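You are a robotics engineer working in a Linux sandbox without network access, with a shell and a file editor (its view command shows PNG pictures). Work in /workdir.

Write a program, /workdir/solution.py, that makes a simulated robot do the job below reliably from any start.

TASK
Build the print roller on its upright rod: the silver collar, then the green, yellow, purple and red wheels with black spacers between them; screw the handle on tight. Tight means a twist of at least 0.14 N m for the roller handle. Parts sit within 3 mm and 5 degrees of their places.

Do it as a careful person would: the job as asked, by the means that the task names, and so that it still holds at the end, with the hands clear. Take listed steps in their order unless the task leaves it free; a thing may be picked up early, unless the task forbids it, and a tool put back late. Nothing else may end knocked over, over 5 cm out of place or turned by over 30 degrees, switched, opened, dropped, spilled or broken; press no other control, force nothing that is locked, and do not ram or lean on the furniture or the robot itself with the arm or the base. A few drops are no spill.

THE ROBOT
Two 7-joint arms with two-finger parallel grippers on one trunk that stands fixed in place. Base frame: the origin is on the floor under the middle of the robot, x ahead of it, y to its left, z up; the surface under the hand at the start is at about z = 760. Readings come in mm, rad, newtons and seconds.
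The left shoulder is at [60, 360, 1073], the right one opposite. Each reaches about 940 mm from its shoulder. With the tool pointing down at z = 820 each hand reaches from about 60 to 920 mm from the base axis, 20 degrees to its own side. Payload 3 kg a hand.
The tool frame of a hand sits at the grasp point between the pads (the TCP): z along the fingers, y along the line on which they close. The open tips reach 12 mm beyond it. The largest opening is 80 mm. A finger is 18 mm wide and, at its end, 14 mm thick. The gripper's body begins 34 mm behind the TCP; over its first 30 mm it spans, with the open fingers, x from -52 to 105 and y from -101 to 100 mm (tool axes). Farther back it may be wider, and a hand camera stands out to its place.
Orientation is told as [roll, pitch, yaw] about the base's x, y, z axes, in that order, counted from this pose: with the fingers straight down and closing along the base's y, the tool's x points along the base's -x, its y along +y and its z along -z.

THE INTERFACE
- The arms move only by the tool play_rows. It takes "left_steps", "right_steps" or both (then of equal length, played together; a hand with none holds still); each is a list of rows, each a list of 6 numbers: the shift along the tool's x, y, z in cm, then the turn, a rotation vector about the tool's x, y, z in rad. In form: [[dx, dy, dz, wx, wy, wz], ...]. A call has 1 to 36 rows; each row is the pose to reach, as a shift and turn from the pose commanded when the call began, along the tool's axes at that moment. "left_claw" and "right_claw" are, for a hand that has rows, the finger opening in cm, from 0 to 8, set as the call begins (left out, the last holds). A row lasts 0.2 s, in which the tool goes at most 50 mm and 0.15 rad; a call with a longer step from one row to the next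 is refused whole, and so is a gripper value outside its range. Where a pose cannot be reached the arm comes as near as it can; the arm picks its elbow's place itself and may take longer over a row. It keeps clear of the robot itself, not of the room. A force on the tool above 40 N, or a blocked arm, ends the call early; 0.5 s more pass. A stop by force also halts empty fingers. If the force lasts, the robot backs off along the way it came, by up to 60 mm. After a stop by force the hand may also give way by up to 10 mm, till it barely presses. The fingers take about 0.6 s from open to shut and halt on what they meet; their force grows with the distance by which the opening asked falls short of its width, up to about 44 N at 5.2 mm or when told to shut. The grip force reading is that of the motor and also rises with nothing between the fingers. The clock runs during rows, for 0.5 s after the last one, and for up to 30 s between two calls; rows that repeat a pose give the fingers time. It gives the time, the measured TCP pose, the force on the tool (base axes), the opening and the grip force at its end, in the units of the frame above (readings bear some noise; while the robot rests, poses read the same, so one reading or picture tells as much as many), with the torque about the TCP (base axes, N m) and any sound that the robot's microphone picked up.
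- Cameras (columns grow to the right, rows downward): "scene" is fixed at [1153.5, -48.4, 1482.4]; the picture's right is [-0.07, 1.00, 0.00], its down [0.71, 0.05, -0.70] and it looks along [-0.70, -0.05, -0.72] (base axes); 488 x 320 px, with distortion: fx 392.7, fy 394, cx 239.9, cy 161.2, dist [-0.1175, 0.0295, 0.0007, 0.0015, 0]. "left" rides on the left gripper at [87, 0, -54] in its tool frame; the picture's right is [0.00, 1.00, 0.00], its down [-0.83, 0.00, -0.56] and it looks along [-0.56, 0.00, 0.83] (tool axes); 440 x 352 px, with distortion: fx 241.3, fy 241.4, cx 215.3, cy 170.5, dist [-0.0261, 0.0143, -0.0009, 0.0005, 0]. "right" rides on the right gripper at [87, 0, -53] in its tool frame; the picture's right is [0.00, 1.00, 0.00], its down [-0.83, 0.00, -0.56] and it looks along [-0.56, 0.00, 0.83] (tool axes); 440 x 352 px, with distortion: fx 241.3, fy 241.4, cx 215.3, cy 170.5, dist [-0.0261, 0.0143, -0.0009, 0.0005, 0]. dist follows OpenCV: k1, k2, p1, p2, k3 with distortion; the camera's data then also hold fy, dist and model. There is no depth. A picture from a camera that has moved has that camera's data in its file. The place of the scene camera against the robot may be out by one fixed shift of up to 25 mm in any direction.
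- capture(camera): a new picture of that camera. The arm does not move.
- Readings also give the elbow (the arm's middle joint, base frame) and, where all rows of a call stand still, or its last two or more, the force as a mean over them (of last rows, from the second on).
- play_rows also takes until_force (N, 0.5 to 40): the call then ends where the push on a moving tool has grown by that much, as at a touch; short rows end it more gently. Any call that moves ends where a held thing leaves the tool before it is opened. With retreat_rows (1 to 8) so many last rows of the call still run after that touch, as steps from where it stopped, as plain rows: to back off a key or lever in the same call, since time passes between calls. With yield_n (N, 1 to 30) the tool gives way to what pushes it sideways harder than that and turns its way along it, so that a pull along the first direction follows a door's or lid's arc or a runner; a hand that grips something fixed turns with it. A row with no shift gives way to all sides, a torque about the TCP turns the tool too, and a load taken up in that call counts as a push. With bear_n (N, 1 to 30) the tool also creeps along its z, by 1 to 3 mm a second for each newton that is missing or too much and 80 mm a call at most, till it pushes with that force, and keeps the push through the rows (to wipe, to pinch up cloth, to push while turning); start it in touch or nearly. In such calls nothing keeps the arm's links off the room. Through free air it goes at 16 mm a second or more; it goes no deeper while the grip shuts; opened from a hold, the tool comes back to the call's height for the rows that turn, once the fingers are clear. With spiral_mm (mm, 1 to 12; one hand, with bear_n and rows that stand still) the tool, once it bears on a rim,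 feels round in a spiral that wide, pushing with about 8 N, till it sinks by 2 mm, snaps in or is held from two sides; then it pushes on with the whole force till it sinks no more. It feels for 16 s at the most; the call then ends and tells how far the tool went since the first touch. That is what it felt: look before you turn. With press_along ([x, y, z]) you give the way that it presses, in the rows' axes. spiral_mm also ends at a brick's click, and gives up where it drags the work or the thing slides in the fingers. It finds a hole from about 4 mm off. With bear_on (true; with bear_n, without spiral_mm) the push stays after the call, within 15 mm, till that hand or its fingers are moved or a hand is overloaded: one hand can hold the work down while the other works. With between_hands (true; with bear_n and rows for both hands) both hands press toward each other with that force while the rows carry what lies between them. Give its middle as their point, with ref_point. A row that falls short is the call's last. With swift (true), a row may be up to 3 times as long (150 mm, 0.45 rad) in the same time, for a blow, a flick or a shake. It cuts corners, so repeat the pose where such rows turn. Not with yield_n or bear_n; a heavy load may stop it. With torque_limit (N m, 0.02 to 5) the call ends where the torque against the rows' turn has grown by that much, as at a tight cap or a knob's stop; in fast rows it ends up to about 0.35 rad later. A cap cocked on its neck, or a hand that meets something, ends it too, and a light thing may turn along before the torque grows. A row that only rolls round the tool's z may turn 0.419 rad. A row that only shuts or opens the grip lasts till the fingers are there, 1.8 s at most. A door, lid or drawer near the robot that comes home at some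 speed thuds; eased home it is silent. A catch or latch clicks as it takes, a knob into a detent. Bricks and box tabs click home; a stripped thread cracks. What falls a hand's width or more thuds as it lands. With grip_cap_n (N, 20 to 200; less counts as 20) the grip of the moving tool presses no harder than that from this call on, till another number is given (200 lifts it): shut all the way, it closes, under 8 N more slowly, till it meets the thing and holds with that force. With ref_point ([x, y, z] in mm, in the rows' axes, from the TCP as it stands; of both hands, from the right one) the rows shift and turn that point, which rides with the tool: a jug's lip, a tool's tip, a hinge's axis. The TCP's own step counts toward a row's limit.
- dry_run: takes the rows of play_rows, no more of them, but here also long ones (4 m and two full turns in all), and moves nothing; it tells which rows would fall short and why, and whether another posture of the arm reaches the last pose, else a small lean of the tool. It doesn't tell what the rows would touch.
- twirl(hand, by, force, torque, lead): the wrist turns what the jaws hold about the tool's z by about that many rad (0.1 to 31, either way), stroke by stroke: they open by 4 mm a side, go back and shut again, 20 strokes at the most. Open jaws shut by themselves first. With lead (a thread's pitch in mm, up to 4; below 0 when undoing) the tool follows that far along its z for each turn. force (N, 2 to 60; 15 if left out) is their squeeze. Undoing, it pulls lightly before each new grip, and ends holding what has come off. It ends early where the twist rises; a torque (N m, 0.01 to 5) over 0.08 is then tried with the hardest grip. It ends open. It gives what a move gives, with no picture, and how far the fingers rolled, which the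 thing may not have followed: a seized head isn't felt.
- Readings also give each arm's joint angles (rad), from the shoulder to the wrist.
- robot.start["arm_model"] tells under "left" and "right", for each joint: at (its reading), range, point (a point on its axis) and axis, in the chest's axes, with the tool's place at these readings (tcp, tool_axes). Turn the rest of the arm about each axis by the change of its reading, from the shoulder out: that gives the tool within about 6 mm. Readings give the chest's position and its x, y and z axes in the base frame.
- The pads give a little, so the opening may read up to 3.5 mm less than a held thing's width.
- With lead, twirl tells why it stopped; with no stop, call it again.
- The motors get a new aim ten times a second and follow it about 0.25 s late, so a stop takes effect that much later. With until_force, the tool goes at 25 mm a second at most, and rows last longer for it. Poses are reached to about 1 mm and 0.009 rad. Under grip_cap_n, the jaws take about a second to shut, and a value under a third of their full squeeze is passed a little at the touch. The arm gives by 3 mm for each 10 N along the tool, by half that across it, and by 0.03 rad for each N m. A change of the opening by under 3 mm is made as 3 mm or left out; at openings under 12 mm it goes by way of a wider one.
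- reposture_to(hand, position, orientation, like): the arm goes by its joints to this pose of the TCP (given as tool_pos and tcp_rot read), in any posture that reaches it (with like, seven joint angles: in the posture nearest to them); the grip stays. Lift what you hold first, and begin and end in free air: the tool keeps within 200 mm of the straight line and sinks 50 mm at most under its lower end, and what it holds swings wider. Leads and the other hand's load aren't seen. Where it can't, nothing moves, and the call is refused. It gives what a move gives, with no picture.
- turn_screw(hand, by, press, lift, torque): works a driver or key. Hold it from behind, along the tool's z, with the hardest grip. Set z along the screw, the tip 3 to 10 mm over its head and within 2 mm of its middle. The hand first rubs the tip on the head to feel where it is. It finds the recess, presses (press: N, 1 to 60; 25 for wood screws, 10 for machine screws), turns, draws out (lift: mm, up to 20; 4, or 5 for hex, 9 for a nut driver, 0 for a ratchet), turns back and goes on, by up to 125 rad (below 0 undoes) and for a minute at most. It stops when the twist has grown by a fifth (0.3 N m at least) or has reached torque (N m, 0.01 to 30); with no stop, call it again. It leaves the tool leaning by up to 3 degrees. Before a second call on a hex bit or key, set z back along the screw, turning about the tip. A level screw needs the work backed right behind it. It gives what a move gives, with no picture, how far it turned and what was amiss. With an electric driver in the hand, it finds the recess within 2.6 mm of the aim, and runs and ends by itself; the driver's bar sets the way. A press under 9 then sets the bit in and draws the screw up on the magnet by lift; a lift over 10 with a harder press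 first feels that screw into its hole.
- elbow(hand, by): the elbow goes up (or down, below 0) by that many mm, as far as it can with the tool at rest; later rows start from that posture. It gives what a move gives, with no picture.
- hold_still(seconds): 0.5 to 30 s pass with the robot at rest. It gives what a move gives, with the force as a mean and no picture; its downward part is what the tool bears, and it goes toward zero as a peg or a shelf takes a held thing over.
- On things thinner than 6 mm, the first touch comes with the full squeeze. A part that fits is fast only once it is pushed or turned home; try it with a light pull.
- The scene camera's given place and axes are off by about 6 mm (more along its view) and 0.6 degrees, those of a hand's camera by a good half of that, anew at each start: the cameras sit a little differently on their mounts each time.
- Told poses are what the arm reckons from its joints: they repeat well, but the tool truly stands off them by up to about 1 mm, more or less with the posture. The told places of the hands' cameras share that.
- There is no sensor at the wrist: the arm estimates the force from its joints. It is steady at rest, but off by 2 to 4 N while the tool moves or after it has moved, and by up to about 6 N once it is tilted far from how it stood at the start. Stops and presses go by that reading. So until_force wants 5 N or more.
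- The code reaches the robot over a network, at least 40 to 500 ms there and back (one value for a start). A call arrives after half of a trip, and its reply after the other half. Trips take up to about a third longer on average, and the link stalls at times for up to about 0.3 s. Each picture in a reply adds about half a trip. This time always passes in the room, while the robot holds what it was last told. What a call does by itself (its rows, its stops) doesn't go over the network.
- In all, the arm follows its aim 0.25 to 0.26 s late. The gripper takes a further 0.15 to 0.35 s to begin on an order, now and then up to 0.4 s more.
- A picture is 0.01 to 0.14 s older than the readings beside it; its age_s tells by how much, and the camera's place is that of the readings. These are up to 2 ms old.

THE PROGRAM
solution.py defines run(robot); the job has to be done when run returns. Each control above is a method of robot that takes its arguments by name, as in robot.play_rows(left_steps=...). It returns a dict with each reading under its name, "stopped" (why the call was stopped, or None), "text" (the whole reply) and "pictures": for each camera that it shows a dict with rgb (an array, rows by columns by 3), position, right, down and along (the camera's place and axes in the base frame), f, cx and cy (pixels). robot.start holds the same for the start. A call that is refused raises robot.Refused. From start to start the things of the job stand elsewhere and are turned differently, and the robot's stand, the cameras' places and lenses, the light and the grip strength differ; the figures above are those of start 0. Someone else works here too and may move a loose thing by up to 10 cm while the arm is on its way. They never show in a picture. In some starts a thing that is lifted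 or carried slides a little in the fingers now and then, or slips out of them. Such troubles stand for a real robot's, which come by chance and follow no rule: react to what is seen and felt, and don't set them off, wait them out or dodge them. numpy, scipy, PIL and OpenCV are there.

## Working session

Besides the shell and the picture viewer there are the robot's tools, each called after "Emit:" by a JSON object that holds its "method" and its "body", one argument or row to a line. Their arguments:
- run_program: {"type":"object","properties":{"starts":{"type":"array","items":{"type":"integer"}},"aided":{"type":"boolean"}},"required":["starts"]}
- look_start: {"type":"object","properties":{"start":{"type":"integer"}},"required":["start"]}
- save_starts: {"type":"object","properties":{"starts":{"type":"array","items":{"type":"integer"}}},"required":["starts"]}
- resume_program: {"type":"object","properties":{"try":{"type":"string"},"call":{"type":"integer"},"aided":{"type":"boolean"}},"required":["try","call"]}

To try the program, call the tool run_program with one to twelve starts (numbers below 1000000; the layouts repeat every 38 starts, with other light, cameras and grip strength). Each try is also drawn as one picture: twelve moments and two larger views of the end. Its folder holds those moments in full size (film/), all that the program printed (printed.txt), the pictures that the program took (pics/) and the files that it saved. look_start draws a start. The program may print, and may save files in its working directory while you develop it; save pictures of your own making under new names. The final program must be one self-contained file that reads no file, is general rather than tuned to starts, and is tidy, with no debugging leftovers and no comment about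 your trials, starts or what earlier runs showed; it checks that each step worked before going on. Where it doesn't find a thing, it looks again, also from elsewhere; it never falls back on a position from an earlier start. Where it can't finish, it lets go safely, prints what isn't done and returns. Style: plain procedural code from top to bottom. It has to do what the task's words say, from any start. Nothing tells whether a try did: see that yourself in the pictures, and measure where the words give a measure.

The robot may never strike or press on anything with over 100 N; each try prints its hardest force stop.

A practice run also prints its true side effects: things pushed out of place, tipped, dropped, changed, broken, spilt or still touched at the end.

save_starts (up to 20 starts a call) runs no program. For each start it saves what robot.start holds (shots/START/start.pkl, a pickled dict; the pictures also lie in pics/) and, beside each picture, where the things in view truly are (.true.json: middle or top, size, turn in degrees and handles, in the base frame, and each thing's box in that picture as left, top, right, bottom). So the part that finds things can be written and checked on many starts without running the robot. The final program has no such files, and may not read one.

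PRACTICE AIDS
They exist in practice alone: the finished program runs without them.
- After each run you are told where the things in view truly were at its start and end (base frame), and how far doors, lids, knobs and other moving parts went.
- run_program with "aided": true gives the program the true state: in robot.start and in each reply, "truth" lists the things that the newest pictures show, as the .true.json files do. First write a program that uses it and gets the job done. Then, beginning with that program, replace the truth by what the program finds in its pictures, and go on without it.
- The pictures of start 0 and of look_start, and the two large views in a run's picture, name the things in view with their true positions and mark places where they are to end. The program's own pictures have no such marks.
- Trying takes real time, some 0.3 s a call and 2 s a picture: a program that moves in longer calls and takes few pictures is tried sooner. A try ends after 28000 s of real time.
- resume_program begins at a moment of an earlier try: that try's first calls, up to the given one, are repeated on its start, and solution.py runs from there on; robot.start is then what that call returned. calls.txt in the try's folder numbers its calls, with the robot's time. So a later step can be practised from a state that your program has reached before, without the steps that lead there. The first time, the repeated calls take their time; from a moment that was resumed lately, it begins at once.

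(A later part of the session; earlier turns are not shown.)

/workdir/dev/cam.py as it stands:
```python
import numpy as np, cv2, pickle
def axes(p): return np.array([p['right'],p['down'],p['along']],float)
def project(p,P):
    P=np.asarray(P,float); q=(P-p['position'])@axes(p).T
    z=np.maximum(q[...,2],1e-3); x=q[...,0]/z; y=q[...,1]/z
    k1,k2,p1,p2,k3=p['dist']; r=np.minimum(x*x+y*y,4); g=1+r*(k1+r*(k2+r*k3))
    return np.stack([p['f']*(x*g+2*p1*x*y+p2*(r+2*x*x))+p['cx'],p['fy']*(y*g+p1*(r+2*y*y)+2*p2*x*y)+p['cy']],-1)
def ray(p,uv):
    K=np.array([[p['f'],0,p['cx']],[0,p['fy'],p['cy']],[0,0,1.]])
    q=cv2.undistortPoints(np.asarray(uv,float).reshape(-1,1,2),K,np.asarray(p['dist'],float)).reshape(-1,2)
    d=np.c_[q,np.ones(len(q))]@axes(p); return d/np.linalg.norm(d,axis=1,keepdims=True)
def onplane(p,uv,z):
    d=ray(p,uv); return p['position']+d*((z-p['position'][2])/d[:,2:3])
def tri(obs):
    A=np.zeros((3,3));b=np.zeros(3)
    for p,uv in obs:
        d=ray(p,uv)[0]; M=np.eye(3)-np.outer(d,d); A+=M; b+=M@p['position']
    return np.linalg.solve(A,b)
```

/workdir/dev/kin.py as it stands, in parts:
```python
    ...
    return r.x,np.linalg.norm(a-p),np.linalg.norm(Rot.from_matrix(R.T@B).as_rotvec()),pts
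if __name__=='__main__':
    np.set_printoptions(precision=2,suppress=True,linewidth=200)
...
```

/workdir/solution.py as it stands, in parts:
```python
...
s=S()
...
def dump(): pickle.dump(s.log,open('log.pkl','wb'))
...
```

Emit:
{"method": "run_program", "body": {
  "starts": [0],
  "aided": true
}}

```text
start 0: the program ran to its end; ended at 138 s after 39 calls; force stops 0; side effects: none; picture: runs/009_start0/film.png
truly, at the start (base frame, mm): collar middle [635.0, -295.0, 774.0], turned -90.0 degrees; print wheel middle [745.0, -300.0, 779.0], turned -90.0 degrees; spacer ring middle [663.0, -142.0, 774.0], turned 125.0 degrees; print wheel middle [751.0, 92.0, 779.0], turned -109.0 degrees; spacer ring middle [550.0, 27.0, 771.0], turned 133.0 degrees; print wheel middle [745.0, -210.0, 779.0], turned -90.0 degrees; spacer ring middle [714.0, 176.0, 774.0], turned -134.0 degrees; print wheel middle [754.0, -7.0, 779.0], turned 89.0 degrees; roller handle middle [574.0, -115.0, 782.0], turned 58.0 degrees; roller rod middle [745.0, -100.0, 870.0], turned -90.0 degrees; roller work board middle [675.0, -100.0, 782.0], turned -90.0 degrees; wide flat paintbrush middle [863.0, -220.0, 794.0], turned 65.0 degrees
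truly, at the end (base frame, mm): collar middle [635.0, -295.0, 774.0], turned -90.0 degrees; print wheel middle [745.0, -300.0, 779.0], turned -90.0 degrees; spacer ring middle [663.0, -142.0, 774.0], turned 125.0 degrees; print wheel middle [751.0, 92.0, 779.0], turned -109.0 degrees; spacer ring middle [549.0, 27.0, 771.0], turned 133.0 degrees; print wheel middle [745.0, -210.0, 779.0], turned -90.0 degrees; spacer ring middle [714.0, 176.0, 774.0], turned -134.0 degrees; print wheel middle [754.0, -7.0, 779.0], turned 89.0 degrees; roller handle middle [745.0, -100.0, 999.0], turned -115.0 degrees; roller rod middle [745.0, -100.0, 870.0], turned 47.0 degrees; roller work board middle [675.0, -100.0, 782.0], turned -90.0 degrees; wide flat paintbrush middle [863.0, -220.0, 794.0], turned 65.0 degrees; violet paint jar middle [905.0, -117.0, 779.0], turned -98.0 degrees; mixing cup middle [882.0, -186.0, 775.0], turned -90.0 degrees; grass painting middle [911.0, -101.0, 760.0], its own corners [[837.0, 3.0, 760.0], [840.0, -208.0, 760.0], [988.0, -205.0, 760.0], [987.0, 5.0, 760.0]], 100% lying open; bottle cap middle [870.0, 100.0, 766.0], turned -90.0 degrees
] -114.0 0 [769.0, 839.0]
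mv [650.  -30.  899.9] r -> [650.7, -29.9, 899.4] [-0.005, 1.306, -1.929] F [1.0, 1.1, 1.7] T [-0.19, 0.05, 0.01] gap 49.7 0.0 t 33.0  
mv [ 620. -100.  950.] r -> [620.4, -101.0, 949.9] [0.002, 0.002, -1.049] F [-0.5, -1.8, -0.5] T [0.05, -0.01, 0.12] gap 49.7 0.0 t 35.8  
mv [649. -28. 874.] r -> [649.1, -27.9, 874.2] [-0.001, 0.004, 0.002] F [0.3, -0.9, 0.6] T [-0.02, 0.16, -0.09] gap 49.7 0.0 t 38.0  
    roller handle [649.0, -28.0, 804.0] -114.0 0 [769.0, 839.0]
mv [649. -28. 819.] r -> [649.5, -27.8, 818.9] [0.0, 0.004, -0.004] F [-0.2, -0.4, 0.8] T [-0.23, 0.13, 0.06] gap 49.7 0.1 t 40.8  
mv [649. -28. 819.] r -> [649.3, -27.5, 818.9] [0.0, 0.004, -0.002] F [-0.3, -0.4, 0.5] T [-0.24, 0.1, 0.07] gap 25.8 44.0 t 42.6  
mv [ 649.  -28. 1040.] r -> [648.9, -28.5, 1040.6] [0.0, 0.004, -0.002] F [0.5, -0.2, -0.8] T [-0.06, 0.09, 0.08] gap 25.8 43.9 t 44.2  
mv [ 745. -100. 1035.] r -> [745.2, -99.9, 1034.4] [0.0, 0.002, -0.002] F [-1.1, -0.9, -0.9] T [0.03, -0.18, -0.1] gap 25.8 44.4 t 45.5  
    roller handle [746.0, -101.0, 1019.0] -115.0 0 [984.0, 1055.0]
    roller rod [745.0, -100.0, 870.0] -89.0 0 [769.0, 972.0]
mv [ 744.2  -98.9 1027.4] r -> [744.4, -99.3, 1027.3] [0.0, 0.004, -0.002] F [0.3, -1.1, -0.4] T [0.14, -0.02, -0.05] gap 25.8 44.0 t 46.4  
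mv [ 744.2  -98.9 1007.4] r -> [744.5, -99.2, 1014.7] [0.0, 0.002, -0.002] F [0.6, -0.3, -0.4] T [-0.11, 0.11, 0.0] gap 25.8 44.3 t 48.4 stopped in row 7 (right hand): the force on the tool changed by as muc 
    roller handle [745.0, -99.0, 1000.0] -115.0 0 [965.0, 1035.0]
    roller rod [745.0, -100.0, 870.0] -88.0 0 [769.0, 972.0]
twirl r -> [745.0, -99.6, 1015.1] [0.002, -0.003, 0.0] F [0.6, -0.1, -0.4] T [-0.18, 0.05, 0.16] gap 40.7 0.0 t 77.7  ['fingers rolled: 6.283', 'strokes: 4']
    roller handle [745.0, -100.0, 1000.0] -115.0 0 [965.0, 1035.0]
    roller rod [745.0, -100.0, 870.0] -66.0 0 [769.0, 972.0]
twirl r -> [745.1, -100.2, 1014.6] [0.005, 0.0, 0.011] F [0.0, -0.5, -0.1] T [-0.15, 0.04, 0.07] gap 40.7 0.1 t 107.8  ['fingers rolled: 6.283', 'strokes: 4']
    roller handle [745.0, -100.0, 1000.0] -114.0 0 [965.0, 1035.0]
    roller rod [745.0, -100.0, 870.0] 10.0 0 [769.0, 972.0]
twirl r -> [745.1, -100.7, 1014.7] [0.014, 0.0, 0.009] F [1.6, -1.2, -0.3] T [0.03, 0.14, -0.02] gap 40.7 0.2 t 138.1  ['fingers rolled: 6.283', 'strokes: 4']
    roller handle [745.0, -100.0, 999.0] -115.0 0 [964.0, 1034.0]
    roller rod [745.0, -100.0, 870.0] 47.0 0 [769.0, 972.0]
```

```bash
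cd /workdir; cat > /tmp/a.py <<'E'
import sys,json; sys.path.insert(0,'/workdir/dev')
from cam import *
def load(f):
    p={k:(np.array(v) if isinstance(v,list) else v) for k,v in json.load(open(f+'.json')).items()}
    p['rgb']=cv2.imread(f+'.png')[...,::-1].copy(); return p
def view(p,origin,ex,ez,xr,zr,k=4):
    xs=np.arange(xr[0],xr[1],1/k); zs=np.arange(zr[0],zr[1],1/k)
    P=np.array(origin)+xs[None,:,None]*np.array(ex)+zs[:,None,None]*np.array(ez)
    uv=project(p,P).astype(np.float32); im=cv2.remap(p['rgb'],uv[...,0],uv[...,1],cv2.INTER_CUBIC)
    for x in range(-120,130,20):
        c=int((x-xr[0])*k); im[::6,c:c+1]=(255,0,0); cv2.putText(im,str(x),(c,12),0,0.4,(255,255,0))
    for z in range(-140,30,20):
        c=int((z-zr[0])*k); im[c:c+1,::6]=(255,0,0); cv2.putText(im,str(z),(0,c),0,0.4,(255,255,0))
    return im
a=view(load('/workdir/runs/007_start0/pics/006_left'),[550,-150,1000],[-1,0,0],[0,0,-1],(-70,125),(-150,25))
b=view(load('/workdir/runs/007_start0/pics/012_left'),[550,-150,1000],[1,0,0],[0,0,-1],(-125,125),(-150,25))
cv2.imwrite('/tmp/m1.png',np.hstack([a,b])[...,::-1])
E
python3 /tmp/a.py
```

```text
(no output)
```

View /tmp/m1.png

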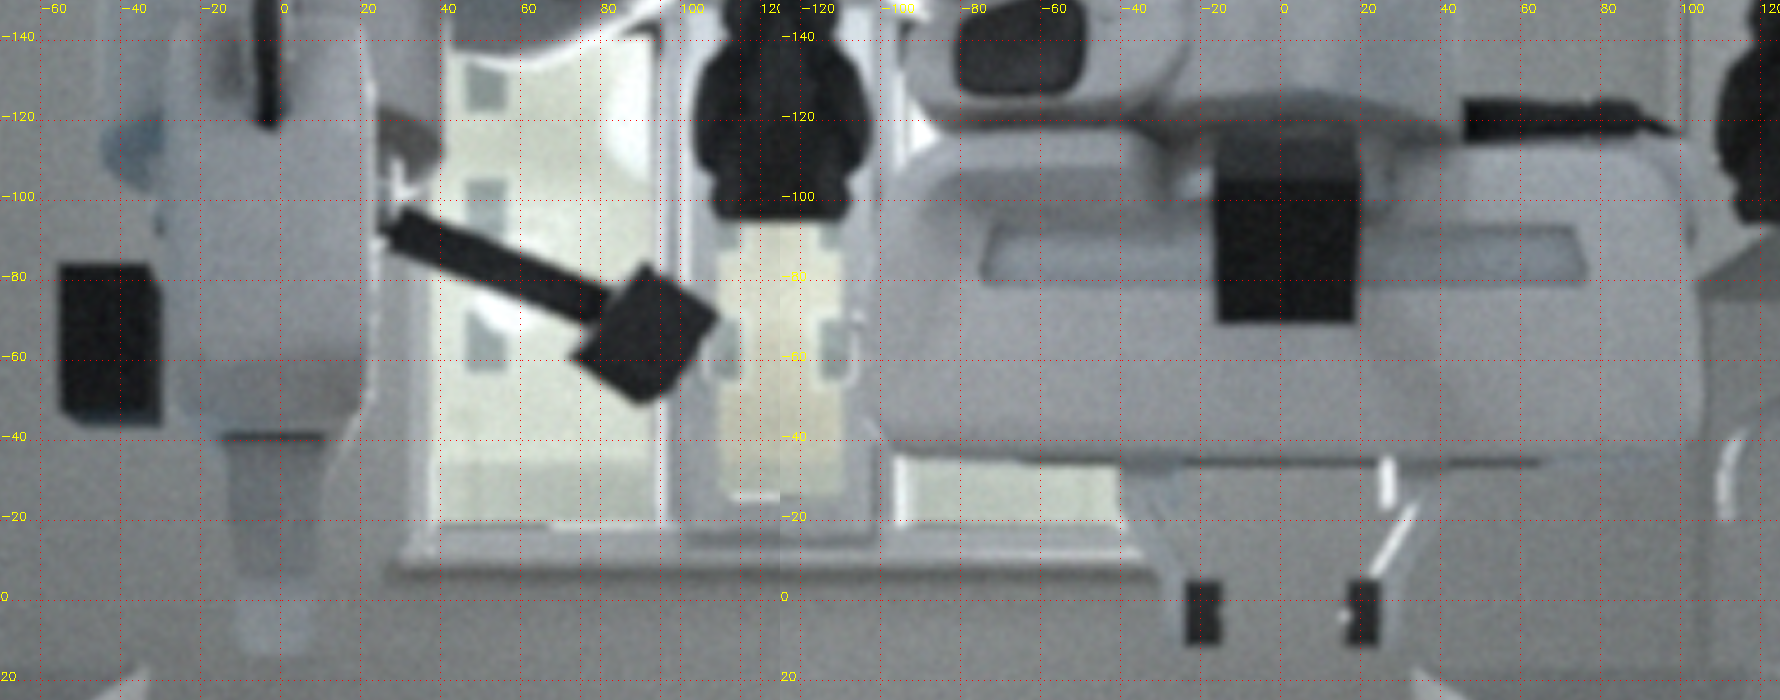

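```bash
cd /workdir; mkdir -p src; cat > src/10_head.py <<'E'
"""Build the print roller: thread collar, wheels and spacers on the rod, then screw the handle on tight.

Lengths are in mm and angles in rad, in the base frame. A hand's pose is [x, y, z, yaw, pitch]: the jaws
close along a level line, and a positive pitch swings the fingers toward the hand camera's side.
"""
import cv2
import numpy as np
from scipy.optimize import least_squares
from scipy.spatial.transform import Rotation

UP = np.array([0.0, 0.0, 1.0])
TABLE = 760.0
BOARD = TABLE + 9
HOLDER_RADIUS, HOLDER_TOP = 35.0, BOARD + 36
FLANGE_TOP = BOARD + 70
ROD_TOP = BOARD + 203
TRAVEL = ROD_TOP + 40
LEAN = np.radians(30)
SIDE = {"left": 1, "right": -1}
OTHER = {"left": "right", "right": "left"}

SIZE = {"collar": (19.0, 10.0), "spacer": (14.0, 10.0), "green": (26.5, 20.0), "yellow": (26.5, 20.0),
        "purple": (26.5, 20.0), "red": (26.5, 20.0), "handle": (13.0, 70.0)}
ORDER = ["collar", "green", "spacer", "yellow", "spacer", "purple", "spacer", "red"]

state = {}


class Stuck(Exception):
    """The job cannot be carried on."""
E
cat > src/20_motion.py <<'E'


# ---------------------------------------------------------------- moving

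def unit(v):
    return v / np.linalg.norm(v, axis=-1, keepdims=True)


def wrap(angle):
    return (angle + np.pi) % (2 * np.pi) - np.pi


def heading(angle):
    return np.array([np.cos(angle), np.sin(angle), 0.0])


def tool_axes(yaw, pitch, roll=0.0):
    """The tool's x, y and z as columns."""
    return Rotation.from_euler("xyz", [roll, pitch, yaw]).as_matrix() * [-1, 1, -1]


def take_readings(reply):
    state["reply"] = reply
    for hand in SIDE:
        roll, pitch, yaw = reply[hand + "_tcp_rot"]
        axes = tool_axes(yaw, pitch, roll)
        before = state[hand]["pose"][3] if hand in state else 0.0
        yaw = before + wrap(np.arctan2(-axes[0, 1], axes[1, 1]) - before)
        pose = np.r_[reply[hand + "_tool_pos"], yaw, np.arctan2(axes[2, 0], -axes[2, 2])]
        state.setdefault(hand, {}).update(pose=pose, axes=axes, gap=reply[hand + "_finger_gap"],
                                          force=np.array(reply[hand + "_ft_force"]))
    return reply


def pose_of(hand):
    return state[hand]["pose"].copy()


def shifted(pose, shift):
    return np.r_[pose[:3] + shift, pose[3:]]


def shoulder(hand):
    return np.array(state["chest"]) + state["arms"][hand]["point"][0]


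def bearing(hand, point):
    away = point[:2] - shoulder(hand)[:2]
    return np.arctan2(away[1], away[0])


def outward_yaw(hand, point):
    """The yaw at which a leaning hand points away from its shoulder, and so reaches farthest."""
    return bearing(hand, point) - SIDE[hand] * 2.9


def spare_reach(hand, pose):
    """By how much the wrist stays short of the stretched arm."""
    along = tool_axes(*pose[3:])[:, 2]
    arm = pose[:3] - 207 * along - shoulder(hand)
    across = np.linalg.norm(np.cross(arm, along))
    return 715 - np.hypot(across - 88, arm @ along)


def wrist_allows(hand, pose):
    return -1.7 < -SIDE[hand] * (pose[3] - bearing(hand, pose)) < 3.3


def within_reach(hand, pose):
    """The pose, drawn toward the shoulder if the arm is too short for it."""
    for _ in range(3):
        pose = shifted(pose, -max(0.0, 8 - spare_reach(hand, pose)) * heading(bearing(hand, pose)))
    return pose


def play(hand, rows, claw=None, **options):
    if claw is not None:
        options[hand + "_claw"] = float(np.clip(claw, 0, 80)) / 10
    rows = [[float(v) for v in row] for row in rows]
    return take_readings(state["robot"].play_rows(**{hand + "_steps": rows}, **options))["stopped"]


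def move(hand, *goals, step=42.0, claw=None, **options):
    """Go through the poses in straight lines. Gives the reason if the arm was stopped on the way."""
    path, last = [], pose_of(hand)
    for goal in goals:
        change = goal - last
        count = int(max(np.linalg.norm(change[:3]) / step, np.hypot(*change[3:]) / 0.13)) + 1
        path += [last + change * k / count for k in range(1, count + 1)]
        last = goal
    for first in range(0, len(path), 36):
        origin, axes = pose_of(hand)[:3], state[hand]["axes"]
        rows = [np.r_[(pose[:3] - origin) @ axes / 10, Rotation.from_matrix(axes.T @ tool_axes(*pose[3:])).as_rotvec()]
                for pose in path[first:first + 36]]
        stopped = play(hand, rows, claw, **options)
        if stopped:
            return stopped
    return None


def slide(hand, shift, step=42.0, **options):
    """Shift the hand in a straight line without turning it."""
    count = min(36, int(np.linalg.norm(shift) / step) + 1)
    rows = [np.r_[np.asarray(shift) @ state[hand]["axes"] * k / count / 10, 0, 0, 0] for k in range(1, count + 1)]
    return play(hand, rows, **options)


def settle(hand, goal):
    """Go to a pose nearby and correct what is left."""
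    for _ in range(3):
        left = goal - pose_of(hand)
        if np.linalg.norm(left[:3]) < 0.7 and np.abs(left[3:]).max() < 0.012:
            break
        if move(hand, goal):
            break
    return np.linalg.norm(goal[:3] - pose_of(hand)[:3]) < 2


def set_jaws(hand, opening, **options):
    play(hand, np.zeros((3, 6)), opening, **options)
    return state[hand]["gap"]


def travel(hand, goal, height=TRAVEL, claw=None):
    """Go to a pose: straight up, across over the rod's top, straight down."""
    here = pose_of(hand)
    rise = shifted(here, UP * max(0.0, height - here[2]))
    over = shifted(goal, UP * max(0.0, height - goal[2]))
    across = [within_reach(hand, rise + (over - rise) * part) for part in np.linspace(0, 1, 5)]
    if rise[2] - here[2] < 1:
        across = across[1:]
    return move(hand, *across, *([goal] if np.linalg.norm(goal - across[-1]) > 1 else []), claw=claw)


def park(hand):
    place = np.array([480.0, SIDE[hand] * 450.0, TRAVEL + 70])
    if np.linalg.norm(pose_of(hand)[:3] - place) > 20:
        travel(hand, np.r_[place, outward_yaw(hand, place), LEAN], TRAVEL + 70)
E
cat > src/40_plan.py <<'E'


# ---------------------------------------------------------------- planning grips

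def box_points(x, y, z, spacing=7.0):
    grid = np.meshgrid(*[np.linspace(a, b, int((b - a) / spacing) + 2) for a, b in (x, y, z)], indexing="ij")
    on_face = np.any([np.isin(g, span) for g, span in zip(grid, (x, y, z))], axis=0)
    return np.stack([g[on_face] for g in grid], axis=1)


def finger_points(low, high):
    """The room that both fingers sweep between two openings, in the tool's frame."""
    one = np.vstack([box_points((-9, 9), (low / 2, high / 2 + 14), (-5, 12), 5),
                     box_points((-10, 10), (low / 2 + 6, high / 2 + 21), (-16, -12), 5),
                     box_points((-11, 11), (low / 2 + 8, high / 2 + 27), (-34, -24), 5)])
    return np.vstack([one, one * [1, -1, 1]])


BODY = np.vstack([box_points((-21, 21), (-102, 102), (-70, -34), 10), box_points((-30, 30), (-102, 102), (-115, -75), 15),
                  box_points((-52, -28), (-16, 16), (-78, -41)), box_points((73, 106), (-15, 15), (-83, -48)),
                  box_points((25, 75), (-5, 5), (-92, -70)), box_points((-48, 48), (-95, 95), (-170, -115), 20),
                  box_points((-58, 58), (-58, 58), (-290, -170), 20)])


def extent(part):
    """How far a part reaches below, and above, its middle."""
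    radius, length = SIZE[part["kind"]]
    radius = 17.0 if part["kind"] == "handle" else radius
    upright = abs(part["axis"][2])
    return length / 2 * upright + radius * np.sqrt(max(0.0, 1 - upright ** 2))


def obstacles(around, without=None, stack_top=None):
    """Everything near a point, as layers: (height, map of the level distance to what is that high)."""
    corner = np.round(around[:2]) - 300
    heights = cv2.warpAffine(state["ground"], np.float32([[1, 0, state["corner"][1] - corner[1]],
                                                          [0, 1, state["corner"][0] - corner[0]]]),
                             (600, 600), flags=cv2.INTER_NEAREST, borderValue=TABLE)
    rod = state["rod"]
    posts = [(rod, HOLDER_RADIUS, HOLDER_TOP), (rod, 18, FLANGE_TOP), (rod, 7, ROD_TOP)]
    stack_top = stack_top or state["stack_top"]
    if stack_top > FLANGE_TOP:
        posts.append((rod, 29, stack_top))
    for part in state["parts"]:
        if part is not without:
            radius, length = SIZE[part["kind"]]
            ends = np.linspace(-28, 28, 9) if part["kind"] == "handle" else [0]
            posts += [(part["centre"] + t * part["axis"], max(radius, 17 * (t < 0)), part["centre"][2] + extent(part))
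                      for t in ends]
    for centre, radius, top in posts:
        top = BOARD + 10 * np.ceil((top - BOARD - 2) / 10) if top < FLANGE_TOP - 40 else top
        disc = cv2.circle(np.zeros_like(heights), np.round(centre[1::-1] - corner[::-1]).astype(int), round(radius),
                          float(top), -1)
        heights = np.maximum(heights, disc)
    return corner, [(top, cv2.distanceTransform((heights < top).astype(np.uint8), cv2.DIST_L2, 5))
                    for top in np.unique(np.r_[TABLE, np.unique(heights)])]


def clearance(room, points, graze=1.0):
    """The least distance of the points from the obstacles. Height over table and board counts graze times."""
    corner, layers = room
    i, j = np.clip(np.round(points[:, :2] - corner).astype(int), 0, 599).T
    return min(np.maximum(distance[i, j] - 1, (points[:, 2] - top) * (graze if top <= BOARD else 1)).min()
               for top, distance in layers)


def hand_clearance(room, pose, fingers):
    axes = tool_axes(*pose[3:])
    return min(clearance(room, pose[:3] + fingers @ axes.T, 12), clearance(room, pose[:3] + BODY @ axes.T, 1.5))


def pad_contact(part, pose):
    """The length of the part's side that lies on the pads."""
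    length = SIZE[part["kind"]][1]
    line = part["centre"] + np.linspace(-0.45, 0.45, 40)[:, None] * length * part["axis"]
    x, _, z = ((line - pose[:3]) @ tool_axes(*pose[3:])).T
    return 0.9 * length * np.mean((np.abs(x) < 8.5) & (z > -5) & (z < 11.5))


def plan_grip(part, pitches, hands=SIDE, stack_top=None):
    """The best way to take a disc across its rim: a dict with hand, pose, opening and clearance, or None."""
    radius, centre = SIZE[part["kind"]][0], part["centre"]
    room = obstacles(centre, part, stack_top)
    best = None
    for pitch in pitches:
        tip = 12 * np.cos(pitch) + 9 * abs(np.sin(pitch))
        levels = {max(centre[2] - 9, centre[2] - extent(part) + 1.2, TABLE + 1.2), max(centre[2] - 9, BOARD + 1.2)}
        aside = [0.0] if part["axis"][2] > 0.99 else [-4.0, 0.0, 4.0]
        for yaw in np.radians(np.arange(-180, 180, 8)):
            skew = abs(tool_axes(yaw, pitch)[:, 1] @ part["axis"])
            if skew > 0.25:
                continue
            for pose in [np.r_[(centre + by * heading(yaw))[:2], level + tip, yaw, pitch] for level in levels for by in aside]:
                contact = pad_contact(part, pose)
                choices = []
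                for hand in hands:
                    turned = np.r_[pose[:3], nearest_yaw(hand, pose), pitch]
                    spare = spare_reach(hand, turned)
                    if wrist_allows(hand, turned) and spare > 8:
                        choices.append((min(spare, 60) / 15 + np.tanh(SIDE[hand] * centre[1] / 80)
                                        - abs(turned[3] - outward_yaw(hand, pose)), hand, turned))
                if contact < 3.5 or not choices:
                    continue
                ease, hand, pose = max(choices, key=lambda choice: choice[0])
                for play_room in (20, 10):
                    opening = min(80.0, 2 * radius + play_room)
                    clear = hand_clearance(room, pose, finger_points(2 * radius, opening))
                    score = ease + 6 * np.log(np.clip(clear, 0.1, 14)) + min(contact, 8) + play_room / 5 - 12 * skew
                    if clear > 1.5 and (best is None or score > best["score"]):
                        best = {"hand": hand, "pose": pose, "opening": opening, "clear": clear, "score": score}
                    if clear > 12:
                        break
    return best


def nearest_yaw(hand, pose):
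    """The pose's yaw, counted the way round that lies in the middle of the wrist's range."""
    middle = bearing(hand, pose) - SIDE[hand] * 0.8
    return middle + wrap(pose[3] - middle)
E
cat > dev/shim.py <<'E'


# ---- development only
import pickle as _pk, time as _tm
class _Log:
    def __init__(s,robot):
        s.r=robot; s.Refused=robot.Refused; s.start=robot.start; s.log=[]; s.truth=robot.start.get('truth'); s.last=robot.start; s.tag=''; s.verbose=True; s.n=0
        for c,p in robot.start.get('pictures',{}).items(): s.log.append(dict(tag='start',cam=c,pic=dict(p),truth=s.truth,read=s._read(robot.start)))
    def _read(s,r): return {k:v for k,v in r.items() if k not in('pictures','truth','arm_model','text')}
    def __getattr__(s,name):
        def f(**kw):
            s.n+=1
            r=getattr(s.r,name)(**kw)
            if r.get('truth'): s.truth=r['truth']
            if name=='capture':
                c=kw['camera']; s.log.append(dict(tag=s.tag,n=s.n,cam=c,pic=dict(r['pictures'][c]),truth=r.get('truth'),read=s._read(s.last)))
            elif name!='dry_run':
                s.last=r
                h=kw.get('hand') or ('left' if 'left_steps' in kw else 'right')
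                extra=[l[:150] for l in r['text'].split('\n') if l.split(':')[0] not in r or l.startswith(('fingers','strokes','sound'))]
                extra=[l for l in extra if not l.startswith('stopped')]
                if s.verbose or r['stopped'] or extra:
                    print('  #%d t%.0f'%(s.n,r['clock']),name[:5],h[0],r[h+'_tool_pos'],r[h+'_tcp_rot'],'F',r[h+'_ft_force'],'Tz',r[h+'_wrist_torque'][2],'gap',r[h+'_finger_gap'],(r['stopped'] or '')[:110],extra or '')
            return r
        return f
_run=run
def run(robot):
    robot=_Log(robot); t0=_tm.time()
    try: _run(robot)
    finally:
        _pk.dump(robot.log,open('log.pkl','wb')); print('real %.0f s, cpu %.0f s, %d pictures'%(_tm.time()-t0,_tm.process_time(),len(robot.log)))
E
cat > dev/aided_main.py <<'E'

def snap(hand,tag):
    state['robot'].tag=tag
    return state['robot'].capture(camera=hand)['pictures'][hand]
def truths(name): return [t for t in state['robot'].truth if t['name']==name]
NAME={'collar':'collar','spacer':'spacer ring','handle':'roller handle'}
def true_near(kind,p):
    t=min(truths(NAME.get(kind,'print wheel')),key=lambda t:np.linalg.norm(np.array(t['centre'])-p)); return t
def true_part(kind,t):
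    c=np.array(t['centre']); axis=UP.copy()
    if t['tilt']>3 and kind!='handle':
        d=c-(state['rod']-[70,0,0]); e=np.abs(d[:2])-[118,280]; k=int(np.argmax(e)); o=np.zeros(3); o[k]=np.sign(d[k])
        axis=UP*np.cos(np.radians(t['tilt']))+o*np.sin(np.radians(t['tilt']))
    return dict(kind=kind,centre=c,axis=axis)
def begin(robot):
    state.update(robot=robot,arms=robot.start['arm_model'],chest=robot.start['chest position'],stack_top=FLANGE_TOP)
    take_readings(robot.start)
def survey():
    seen={}
    for hand in SIDE:
        p=np.array([600,SIDE[hand]*230,1120.]); travel(hand,np.r_[p,-SIDE[hand]*np.radians(180),np.radians(34)]); snap(hand,'high')
        for t in state['robot'].truth: seen[t['name'],tuple(t.get('centre',[]))]=t
    allt=list(seen.values())
    rod=np.array([t for t in allt if t['name']=='roller rod'][0]['centre']); rod[2]=ROD_TOP; state['rod']=rod
    for hand in SIDE:
        for dy in (80,300):
            p=np.array([rod[0]-100,rod[1]+SIDE[hand]*dy,1000. if dy<100 else 960.])
            move(hand,np.r_[p,-SIDE[hand]*np.radians(180) if hand=='left' and bearing(hand,p)<0.1 or hand=='right' and bearing(hand,p)>-0.1 else outward_yaw(hand,p),np.radians(34)]); snap(hand,'low')
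        park(hand)
    state['corner']=np.round(rod[:2])-[400,650]
    g=np.full((800,1300),TABLE,np.float32); g[400-188:400+48,650-280:650+280]=BOARD; g[400+90:,650-230:650+100]=TABLE+42; g[400+70:,650-230:650-150]=TABLE+42; state['ground']=g
    parts=[]
    def uniq(name):
        L=[]
        for t in allt:
            if t['name']==name and all(np.linalg.norm(np.subtract(t['centre'],u['centre']))>8 for u in L): L.append(t)
        return L
    for kind,t in zip(['green','purple','red','yellow'],sorted(uniq('print wheel'),key=lambda t:t['centre'][1])): parts.append(true_part(kind,t))
    for kind in('collar','spacer'): parts+=[true_part(kind,t) for t in uniq(NAME[kind])]
    h=true_part('handle',uniq('roller handle')[0]); h['axis']=np.array([0,1.,0]); parts.append(h)
    state['parts']=parts
def fetch(part,pitches):
    for attempt in range(4):
        g=plan_grip(part,pitches)
        print(part,g and {k:(np.round(v,2) if k!='hand' else v) for k,v in g.items()})
        hand=g['hand']; park(OTHER[hand])
        travel(hand,shifted(g['pose'],UP*45),claw=g['opening']); snap(hand,'pre '+part['kind'])
        t=true_near(part['kind'],part['centre'])
        if np.linalg.norm(t['centre']-part['centre'])>2: print('MOVED',t); part.update(true_part(part['kind'],t)); continue
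        settle(hand,shifted(g['pose'],UP*25))
        stop=slide(hand,UP*(g['pose'][2]-pose_of(hand)[2]),step=12,until_force=7); snap(hand,'down '+part['kind'])
        t=true_near(part['kind'],part['centre'])
        if np.linalg.norm(t['centre']-part['centre'])>2: print('MOVED late',t); part.update(true_part(part['kind'],t)); continue
        gap=set_jaws(hand,0); slide(hand,UP*40); print('gap',gap,state[hand]['gap'])
        if state[hand]['gap']>20: return hand
def stack():
    for kind in ORDER:
        part=min([p for p in state['parts'] if p['kind']==kind],key=lambda p:np.linalg.norm(p['centre']-state['rod']))
        if part['axis'][2]<0.99 or not plan_grip(part,[LEAN]):
            hand=fetch(part,np.radians([-15,0,15,30])); snap(hand,'held '+kind); t=true_near(kind,pose_of(hand)[:3]); print(t)
            room=obstacles(state['rod']-[100,0,0],part)
            spots=[state['rod']*[1,1,0]+[dx,dy,BOARD+1] for dx in range(-150,-60,10) for dy in range(-200,200,10)]
            spot=max(spots,key=lambda s:min(clearance((room[0],room[1][2:]),s[None]-UP*50),70)-0.02*np.linalg.norm(s-part['centre']))
            ax=state[hand]['axes'].T@part['axis']; pitch=np.clip(np.arctan2(ax[0],-ax[2]),-0.26,0.7)
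            goal=np.r_[spot[:2],BOARD+45,outward_yaw(hand,spot),pitch]; travel(hand,goal); slide(hand,-UP*35,step=6,until_force=6)
            set_jaws(hand,2*SIZE[kind][0]+20); slide(hand,UP*45); snap(hand,'set '+kind); t=true_near(kind,spot); print(t); part.update(true_part(kind,t))
        hand=fetch(part,[LEAN]); rod=state['rod']; yaw=outward_yaw(hand,rod)
        over=np.r_[rod[:2],ROD_TOP+26,yaw,LEAN]
        travel(hand,shifted(over,45*heading(yaw))); snap(hand,'nadir '+kind)
        t=true_near(kind,pose_of(hand)[:3]); off=pose_of(hand)[:3]-t['centre']; print(t,off)
        if np.linalg.norm(off)>20: print('LOST'); return
        H=SIZE[kind][1]
        over[:3]=rod+off+UP*(H/2+6); move(hand,shifted(over,UP*6)); settle(hand,over); snap(hand,'over '+kind)
        stop=slide(hand,-UP*18,step=5,until_force=6)
        if stop: print('MISSED'); slide(hand,UP*10); return
        z=max(ROD_TOP-30,state['stack_top']+1+max(H/2+off[2],15))
        slide(hand,UP*(z-pose_of(hand)[2]),step=10,until_force=8); snap(hand,'on '+kind)
        set_jaws(hand,2*SIZE[kind][0]+20); move(hand,shifted(over,UP*10),shifted(over,45*heading(yaw))); snap(hand,'after '+kind)
        state['stack_top']+=H; state['parts']=[p for p in state['parts'] if p is not part]
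        print(true_near(kind,np.r_[rod[:2],state['stack_top']-H/2]),truths('roller rod'))
def look_handle():
    part=state['parts'][-1]; c=part['centre']; hand='left' if c[1]>0 else 'right'; park(OTHER[hand])
    travel(hand,np.r_[c[:2]-[45,0],900,outward_yaw(hand,c),LEAN],claw=80); snap(hand,'handle')
def run(robot):
    robot.verbose=False
    begin(robot); survey(); stack(); look_handle()
E
cat src/10_head.py src/20_motion.py src/40_plan.py dev/aided_main.py dev/shim.py > solution.py; python3 -c "import solution"
```

```text
(no output)
```

Emit:
{"method": "run_program", "body": {
  "starts": [5],
  "aided": true
}}

```text
start 5: the program crashed; ended at 26 s after 11 calls; force stops 0; side effects: none; picture: runs/010_start5/film.png
truly, at the start (base frame, mm): collar middle [685.0, -195.0, 774.0], turned -90.0 degrees; print wheel middle [801.0, -208.0, 779.0], turned -84.0 degrees; spacer ring middle [611.0, -171.0, 774.0], turned -76.0 degrees; print wheel middle [785.0, 224.0, 779.0], turned 39.0 degrees; spacer ring middle [730.0, -269.0, 774.0], turned -35.0 degrees; print wheel middle [812.0, -124.0, 779.0], turned 2.0 degrees; spacer ring middle [677.0, -87.0, 774.0], turned -63.0 degrees; print wheel middle [785.0, 110.0, 779.0], turned -90.0 degrees; roller handle middle [664.0, 57.0, 784.0], turned -150.0 degrees; roller rod middle [795.0, 0.0, 870.0], turned -90.0 degrees; roller work board middle [725.0, 0.0, 782.0], turned -90.0 degrees
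truly, at the end (base frame, mm): collar middle [685.0, -195.0, 774.0], turned -90.0 degrees; print wheel middle [801.0, -208.0, 779.0], turned -84.0 degrees; spacer ring middle [611.0, -171.0, 774.0], turned -76.0 degrees; print wheel middle [785.0, 224.0, 779.0], turned 39.0 degrees; spacer ring middle [730.0, -269.0, 774.0], turned -35.0 degrees; print wheel middle [812.0, -124.0, 779.0], turned 2.0 degrees; spacer ring middle [677.0, -87.0, 774.0], turned -63.0 degrees; print wheel middle [785.0, 110.0, 779.0], turned -90.0 degrees; roller handle middle [664.0, 57.0, 784.0], turned -150.0 degrees; roller rod middle [795.0, 0.0, 870.0], turned -90.0 degrees; roller work board middle [725.0, 0.0, 782.0], turned -90.0 degrees; wide flat paintbrush middle [913.0, -120.0, 794.0], turned 65.0 degrees
real 17 s, cpu 0 s, 7 pictures
Traceback (most recent call last):
  File "solution.py", line 402, in run
    try: _run(robot)
         ~~~~^^^^^^^
  File "solution.py", line 373, in run
    begin(robot); survey(); stack(); look_handle()
                  ~~~~~~^^
  File "solution.py", line 315, in survey
    move(hand,np.r_[p,-SIDE[hand]*np.radians(180) if hand=='left' and bearing(hand,p)<0.1 or hand=='right' and bearing(hand,p)>-0.1 else outward_yaw(hand,p),np.radians(34)]); snap(hand,'low')
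    ~~~~^^^^^^^^^^^^^^^^^^^^^^^^^^^^^^^^^^^^^^^^^^^^^^^^^^^^^^^^^^^^^^^^^^^^^^^^^^^^^^^^^^^^^^^^^^^^^^^^^^^^^^^^^^^^^^^^^^^^^^^^^^^^^^^^^^^^^^^^^^^^^^^^^^^^^^^^^^^^^^^^^^^^^
  File "solution.py", line 125, in move
    stopped = play(hand, rows, claw, **options)
  File "solution.py", line 110, in play
    return take_readings(state["robot"].play_rows(**{hand + "_steps": rows}, **options))["stopped"]
                         ~~~~~~~~~~~~~~~~~~~~~~~~^^^^^^^^^^^^^^^^^^^^^^^^^^^^^^^^^^^^^^
  File "solution.py", line 386, in f
    r=getattr(s.r,name)(**kw)
Refused: row 1 steps farther than a row can; nothing moved
```

```bash
cd /workdir; python3 - <<'E'
s=open('src/20_motion.py').read()
old=s[s.index("    for first in range(0, len(path), 36):"):s.index("def slide(")]
new='''    for first in range(0, len(path), 22):
        origin, axes = pose_of(hand)[:3], state[hand]["axes"]
        poses = path[first:first + 22]
        rows = [np.r_[(pose[:3] - origin) @ axes / 10, Rotation.from_matrix(axes.T @ tool_axes(*pose[3:])).as_rotvec()]
                for pose in poses]
        stopped = play(hand, rows, claw, **options)
        left = poses[-1] - pose_of(hand)
        if stopped or np.linalg.norm(left[:3]) > 7 or np.hypot(*left[3:]) > 0.018 + 0.03 * (poses[-1] is path[-1]):
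            return stopped or "fell short"
    return None


'''
new=new.replace("np.hypot(*left[3:]) > 0.018 + 0.03 * (poses[-1] is path[-1])","np.hypot(*left[3:]) > 0.025")
s=s.replace(old,new).replace("/ 0.13))","/ 0.12))")
open('src/20_motion.py','w').write(s)
E
cat > dev/build.sh <<'E'
#!/bin/bash
cd /workdir; cat "$@" > solution.py; python3 -c "import solution"
E
chmod +x dev/build.sh; dev/build.sh src/10_head.py src/20_motion.py src/40_plan.py dev/aided_main.py dev/shim.py
```

```text
(no output)
```

Emit:
{"method": "run_program", "body": {
  "starts": [5],
  "aided": true
}}

```text
start 5: the program ran to its end; ended at 284 s after 179 calls; force stops 0; side effects: none; picture: runs/011_start5/film.png
truly, at the start (base frame, mm): collar middle [685.0, -195.0, 774.0], turned -90.0 degrees; print wheel middle [801.0, -208.0, 779.0], turned -84.0 degrees; spacer ring middle [611.0, -171.0, 774.0], turned -76.0 degrees; print wheel middle [785.0, 224.0, 779.0], turned 39.0 degrees; spacer ring middle [730.0, -269.0, 774.0], turned -35.0 degrees; print wheel middle [812.0, -124.0, 779.0], turned 2.0 degrees; spacer ring middle [677.0, -87.0, 774.0], turned -63.0 degrees; print wheel middle [785.0, 110.0, 779.0], turned -90.0 degrees; roller handle middle [664.0, 57.0, 784.0], turned -150.0 degrees; roller rod middle [795.0, 0.0, 870.0], turned -90.0 degrees; roller work board middle [725.0, 0.0, 782.0], turned -90.0 degrees
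truly, at the end (base frame, mm): print wheel middle [795.0, 0.0, 859.0], turned -22.0 degrees; print wheel middle [795.0, 0.0, 889.0], turned 27.0 degrees; print wheel middle [795.0, 0.0, 919.0], turned -9.0 degrees; print wheel middle [795.0, 0.0, 949.0], turned -78.0 degrees; roller handle middle [666.0, 54.0, 784.0], turned -75.0 degrees; roller work board middle [725.0, 0.0, 782.0], turned -90.0 degrees; roller rod middle [795.0, 0.0, 870.0], turned -90.0 degrees; wide flat paintbrush middle [913.0, -120.0, 794.0], turned 65.0 degrees; bottle cap middle [920.0, 200.0, 766.0], turned -90.0 degrees; violet paint jar middle [955.0, -17.0, 779.0], turned -98.0 degrees; mixing cup middle [932.0, -86.0, 775.0], turned -90.0 degrees; grass painting middle [961.0, 0.0, 760.0], its own corners [[887.0, 103.0, 760.0], [890.0, -108.0, 760.0], [1038.0, -104.0, 760.0], [1037.0, 105.0, 760.0]], 100% lying open; paint jar lid middle [990.0, 215.0, 765.0], turned -70.0 degrees
z': [982.0, 993.0]} [-1.  -0.8 10.7]
{'name': 'spacer ring', 'centre': [795.0, 0.0, 904.0], 'size': [28.0, 28.0, 10.0], 'yaw': -72.0, 'tilt': 0, 'foot_top_z': [899.0, 909.0]} [{'name': 'roller rod', 'centre': [795.0, 0.0, 870.0], 'size': [34.0, 34.0, 203.0], 'yaw': -90.0, 'tilt': 0, 'foot_top_z': [769.0, 972.0]}]
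{'kind': 'purple', 'centre': array([ 812., -124.,  779.]), 'axis': array([0., 0., 1.])} {'hand': 'right', 'pose': array([ 8.1200e+02, -1.2400e+02,  7.8509e+02,  3.5600e+00,  5.2000e-01]), 'opening': np.float64(73.0), 'clear': np.float64(8.2), 'score': np.float64(29.18)}
gap 52.2 52.2
{'name': 'print wheel', 'centre': [750.0, -9.0, 993.0], 'size': [53.0, 53.0, 20.0], 'yaw': -9.0, 'tilt': 0, 'foot_top_z': [983.0, 1003.0]} [ 0.7 -0.2  6. ]
{'name': 'print wheel', 'centre': [795.0, 0.0, 919.0], 'size': [53.0, 53.0, 20.0], 'yaw': -9.0, 'tilt': 0, 'foot_top_z': [909.0, 929.0]} [{'name': 'roller rod', 'centre': [795.0, 0.0, 870.0], 'size': [34.0, 34.0, 203.0], 'yaw': -90.0, 'tilt': 0, 'foot_top_z': [769.0, 972.0]}]
{'kind': 'spacer', 'centre': array([ 730., -269.,  774.]), 'axis': array([0., 0., 1.])} {'hand': 'right', 'pose': array([ 7.3000e+02, -2.6900e+02,  7.8509e+02,  3.0000e+00,  5.2000e-01]), 'opening': np.float64(48.0), 'clear': np.float64(14.4), 'score': np.float64(31.32)}
gap 26.6 26.6
{'name': 'spacer ring', 'centre': [752.0, -9.0, 988.0], 'size': [28.0, 28.0, 10.0], 'yaw': -15.0, 'tilt': 1, 'foot_top_z': [982.0, 993.0]} [ 0.4 -0.1 10.7]
{'name': 'spacer ring', 'centre': [795.0, 0.0, 934.0], 'size': [28.0, 28.0, 10.0], 'yaw': -15.0, 'tilt': 0, 'foot_top_z': [929.0, 939.0]} [{'name': 'roller rod', 'centre': [795.0, 0.0, 870.0], 'size': [34.0, 34.0, 203.0], 'yaw': -90.0, 'tilt': 0, 'foot_top_z': [769.0, 972.0]}]
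{'kind': 'red', 'centre': array([785., 110., 779.]), 'axis': array([0., 0., 1.])} {'hand': 'left', 'pose': array([ 7.8500e+02,  1.1000e+02,  7.8509e+02, -3.5600e+00,  5.2000e-01]), 'opening': np.float64(73.0), 'clear': np.float64(14.4), 'score': np.float64(32.39)}
gap 52.2 52.2
{'name': 'print wheel', 'centre': [752.0, 10.0, 991.0], 'size': [53.0, 53.0, 20.0], 'yaw': -79.0, 'tilt': 1, 'foot_top_z': [981.0, 1002.0]} [-1.   0.3  7.3]
{'name': 'print wheel', 'centre': [795.0, 0.0, 949.0], 'size': [53.0, 53.0, 20.0], 'yaw': -78.0, 'tilt': 0, 'foot_top_z': [939.0, 959.0]} [{'name': 'roller rod', 'centre': [795.0, 0.0, 870.0], 'size': [34.0, 34.0, 203.0], 'yaw': -90.0, 'tilt': 0, 'foot_top_z': [769.0, 972.0]}]
real 375 s, cpu 2 s, 58 pictures
```

```bash
cd /workdir; grep -vE "^\{'(name|kind)" runs/011_start5/printed.txt | cut -c1-220 | head -20; cat > dev/show.py <<'E'
import sys,pickle,cv2,numpy as np,glob
def sheet(ims,out,cols,k=1.0,labels=None):
    ims=[cv2.resize(np.ascontiguousarray(i),None,fx=k,fy=k,interpolation=cv2.INTER_AREA if k<1 else cv2.INTER_CUBIC) for i in ims]
    h=max(i.shape[0] for i in ims);w=max(i.shape[1] for i in ims); rows=(len(ims)+cols-1)//cols
    M=np.zeros((rows*h,cols*w,3),np.uint8)
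    for n,i in enumerate(ims):
        if labels: cv2.putText(i,str(labels[n]),(2,12),0,0.45,(255,255,0),1)
        M[n//cols*h:n//cols*h+i.shape[0],n%cols*w:n%cols*w+i.shape[1]]=i
    cv2.imwrite(out,M[...,::-1])
def load(run): return pickle.load(open(glob.glob(f'/workdir/runs/{run}*')[0]+'/log.pkl','rb'))
if __name__=='__main__':
    L=load(sys.argv[1]); cols=int(sys.argv[2]); k=float(sys.argv[3]); sel=sys.argv[4:]
    idx=[i for i,l in enumerate(L) if any((s.isdigit() and int(s)==i) or (not s.isdigit() and l['tag'].startswith(s)) for s in sel)]
    sheet([L[i]['pic']['rgb'] for i in idx],'/tmp/m1.png',cols,k,['%d %s'%(i,L[i]['tag']) for i in idx])
E
python3 dev/show.py 011 4 1 high low handle 9 10 11 12 13
```

```text
gap 36.6 36.6
gap 51.4 51.4
gap 26.3 26.3
gap 51.8 51.8
gap 26.6 26.6
gap 52.2 52.2
gap 26.6 26.6
gap 52.2 52.2
real 375 s, cpu 2 s, 58 pictures
```

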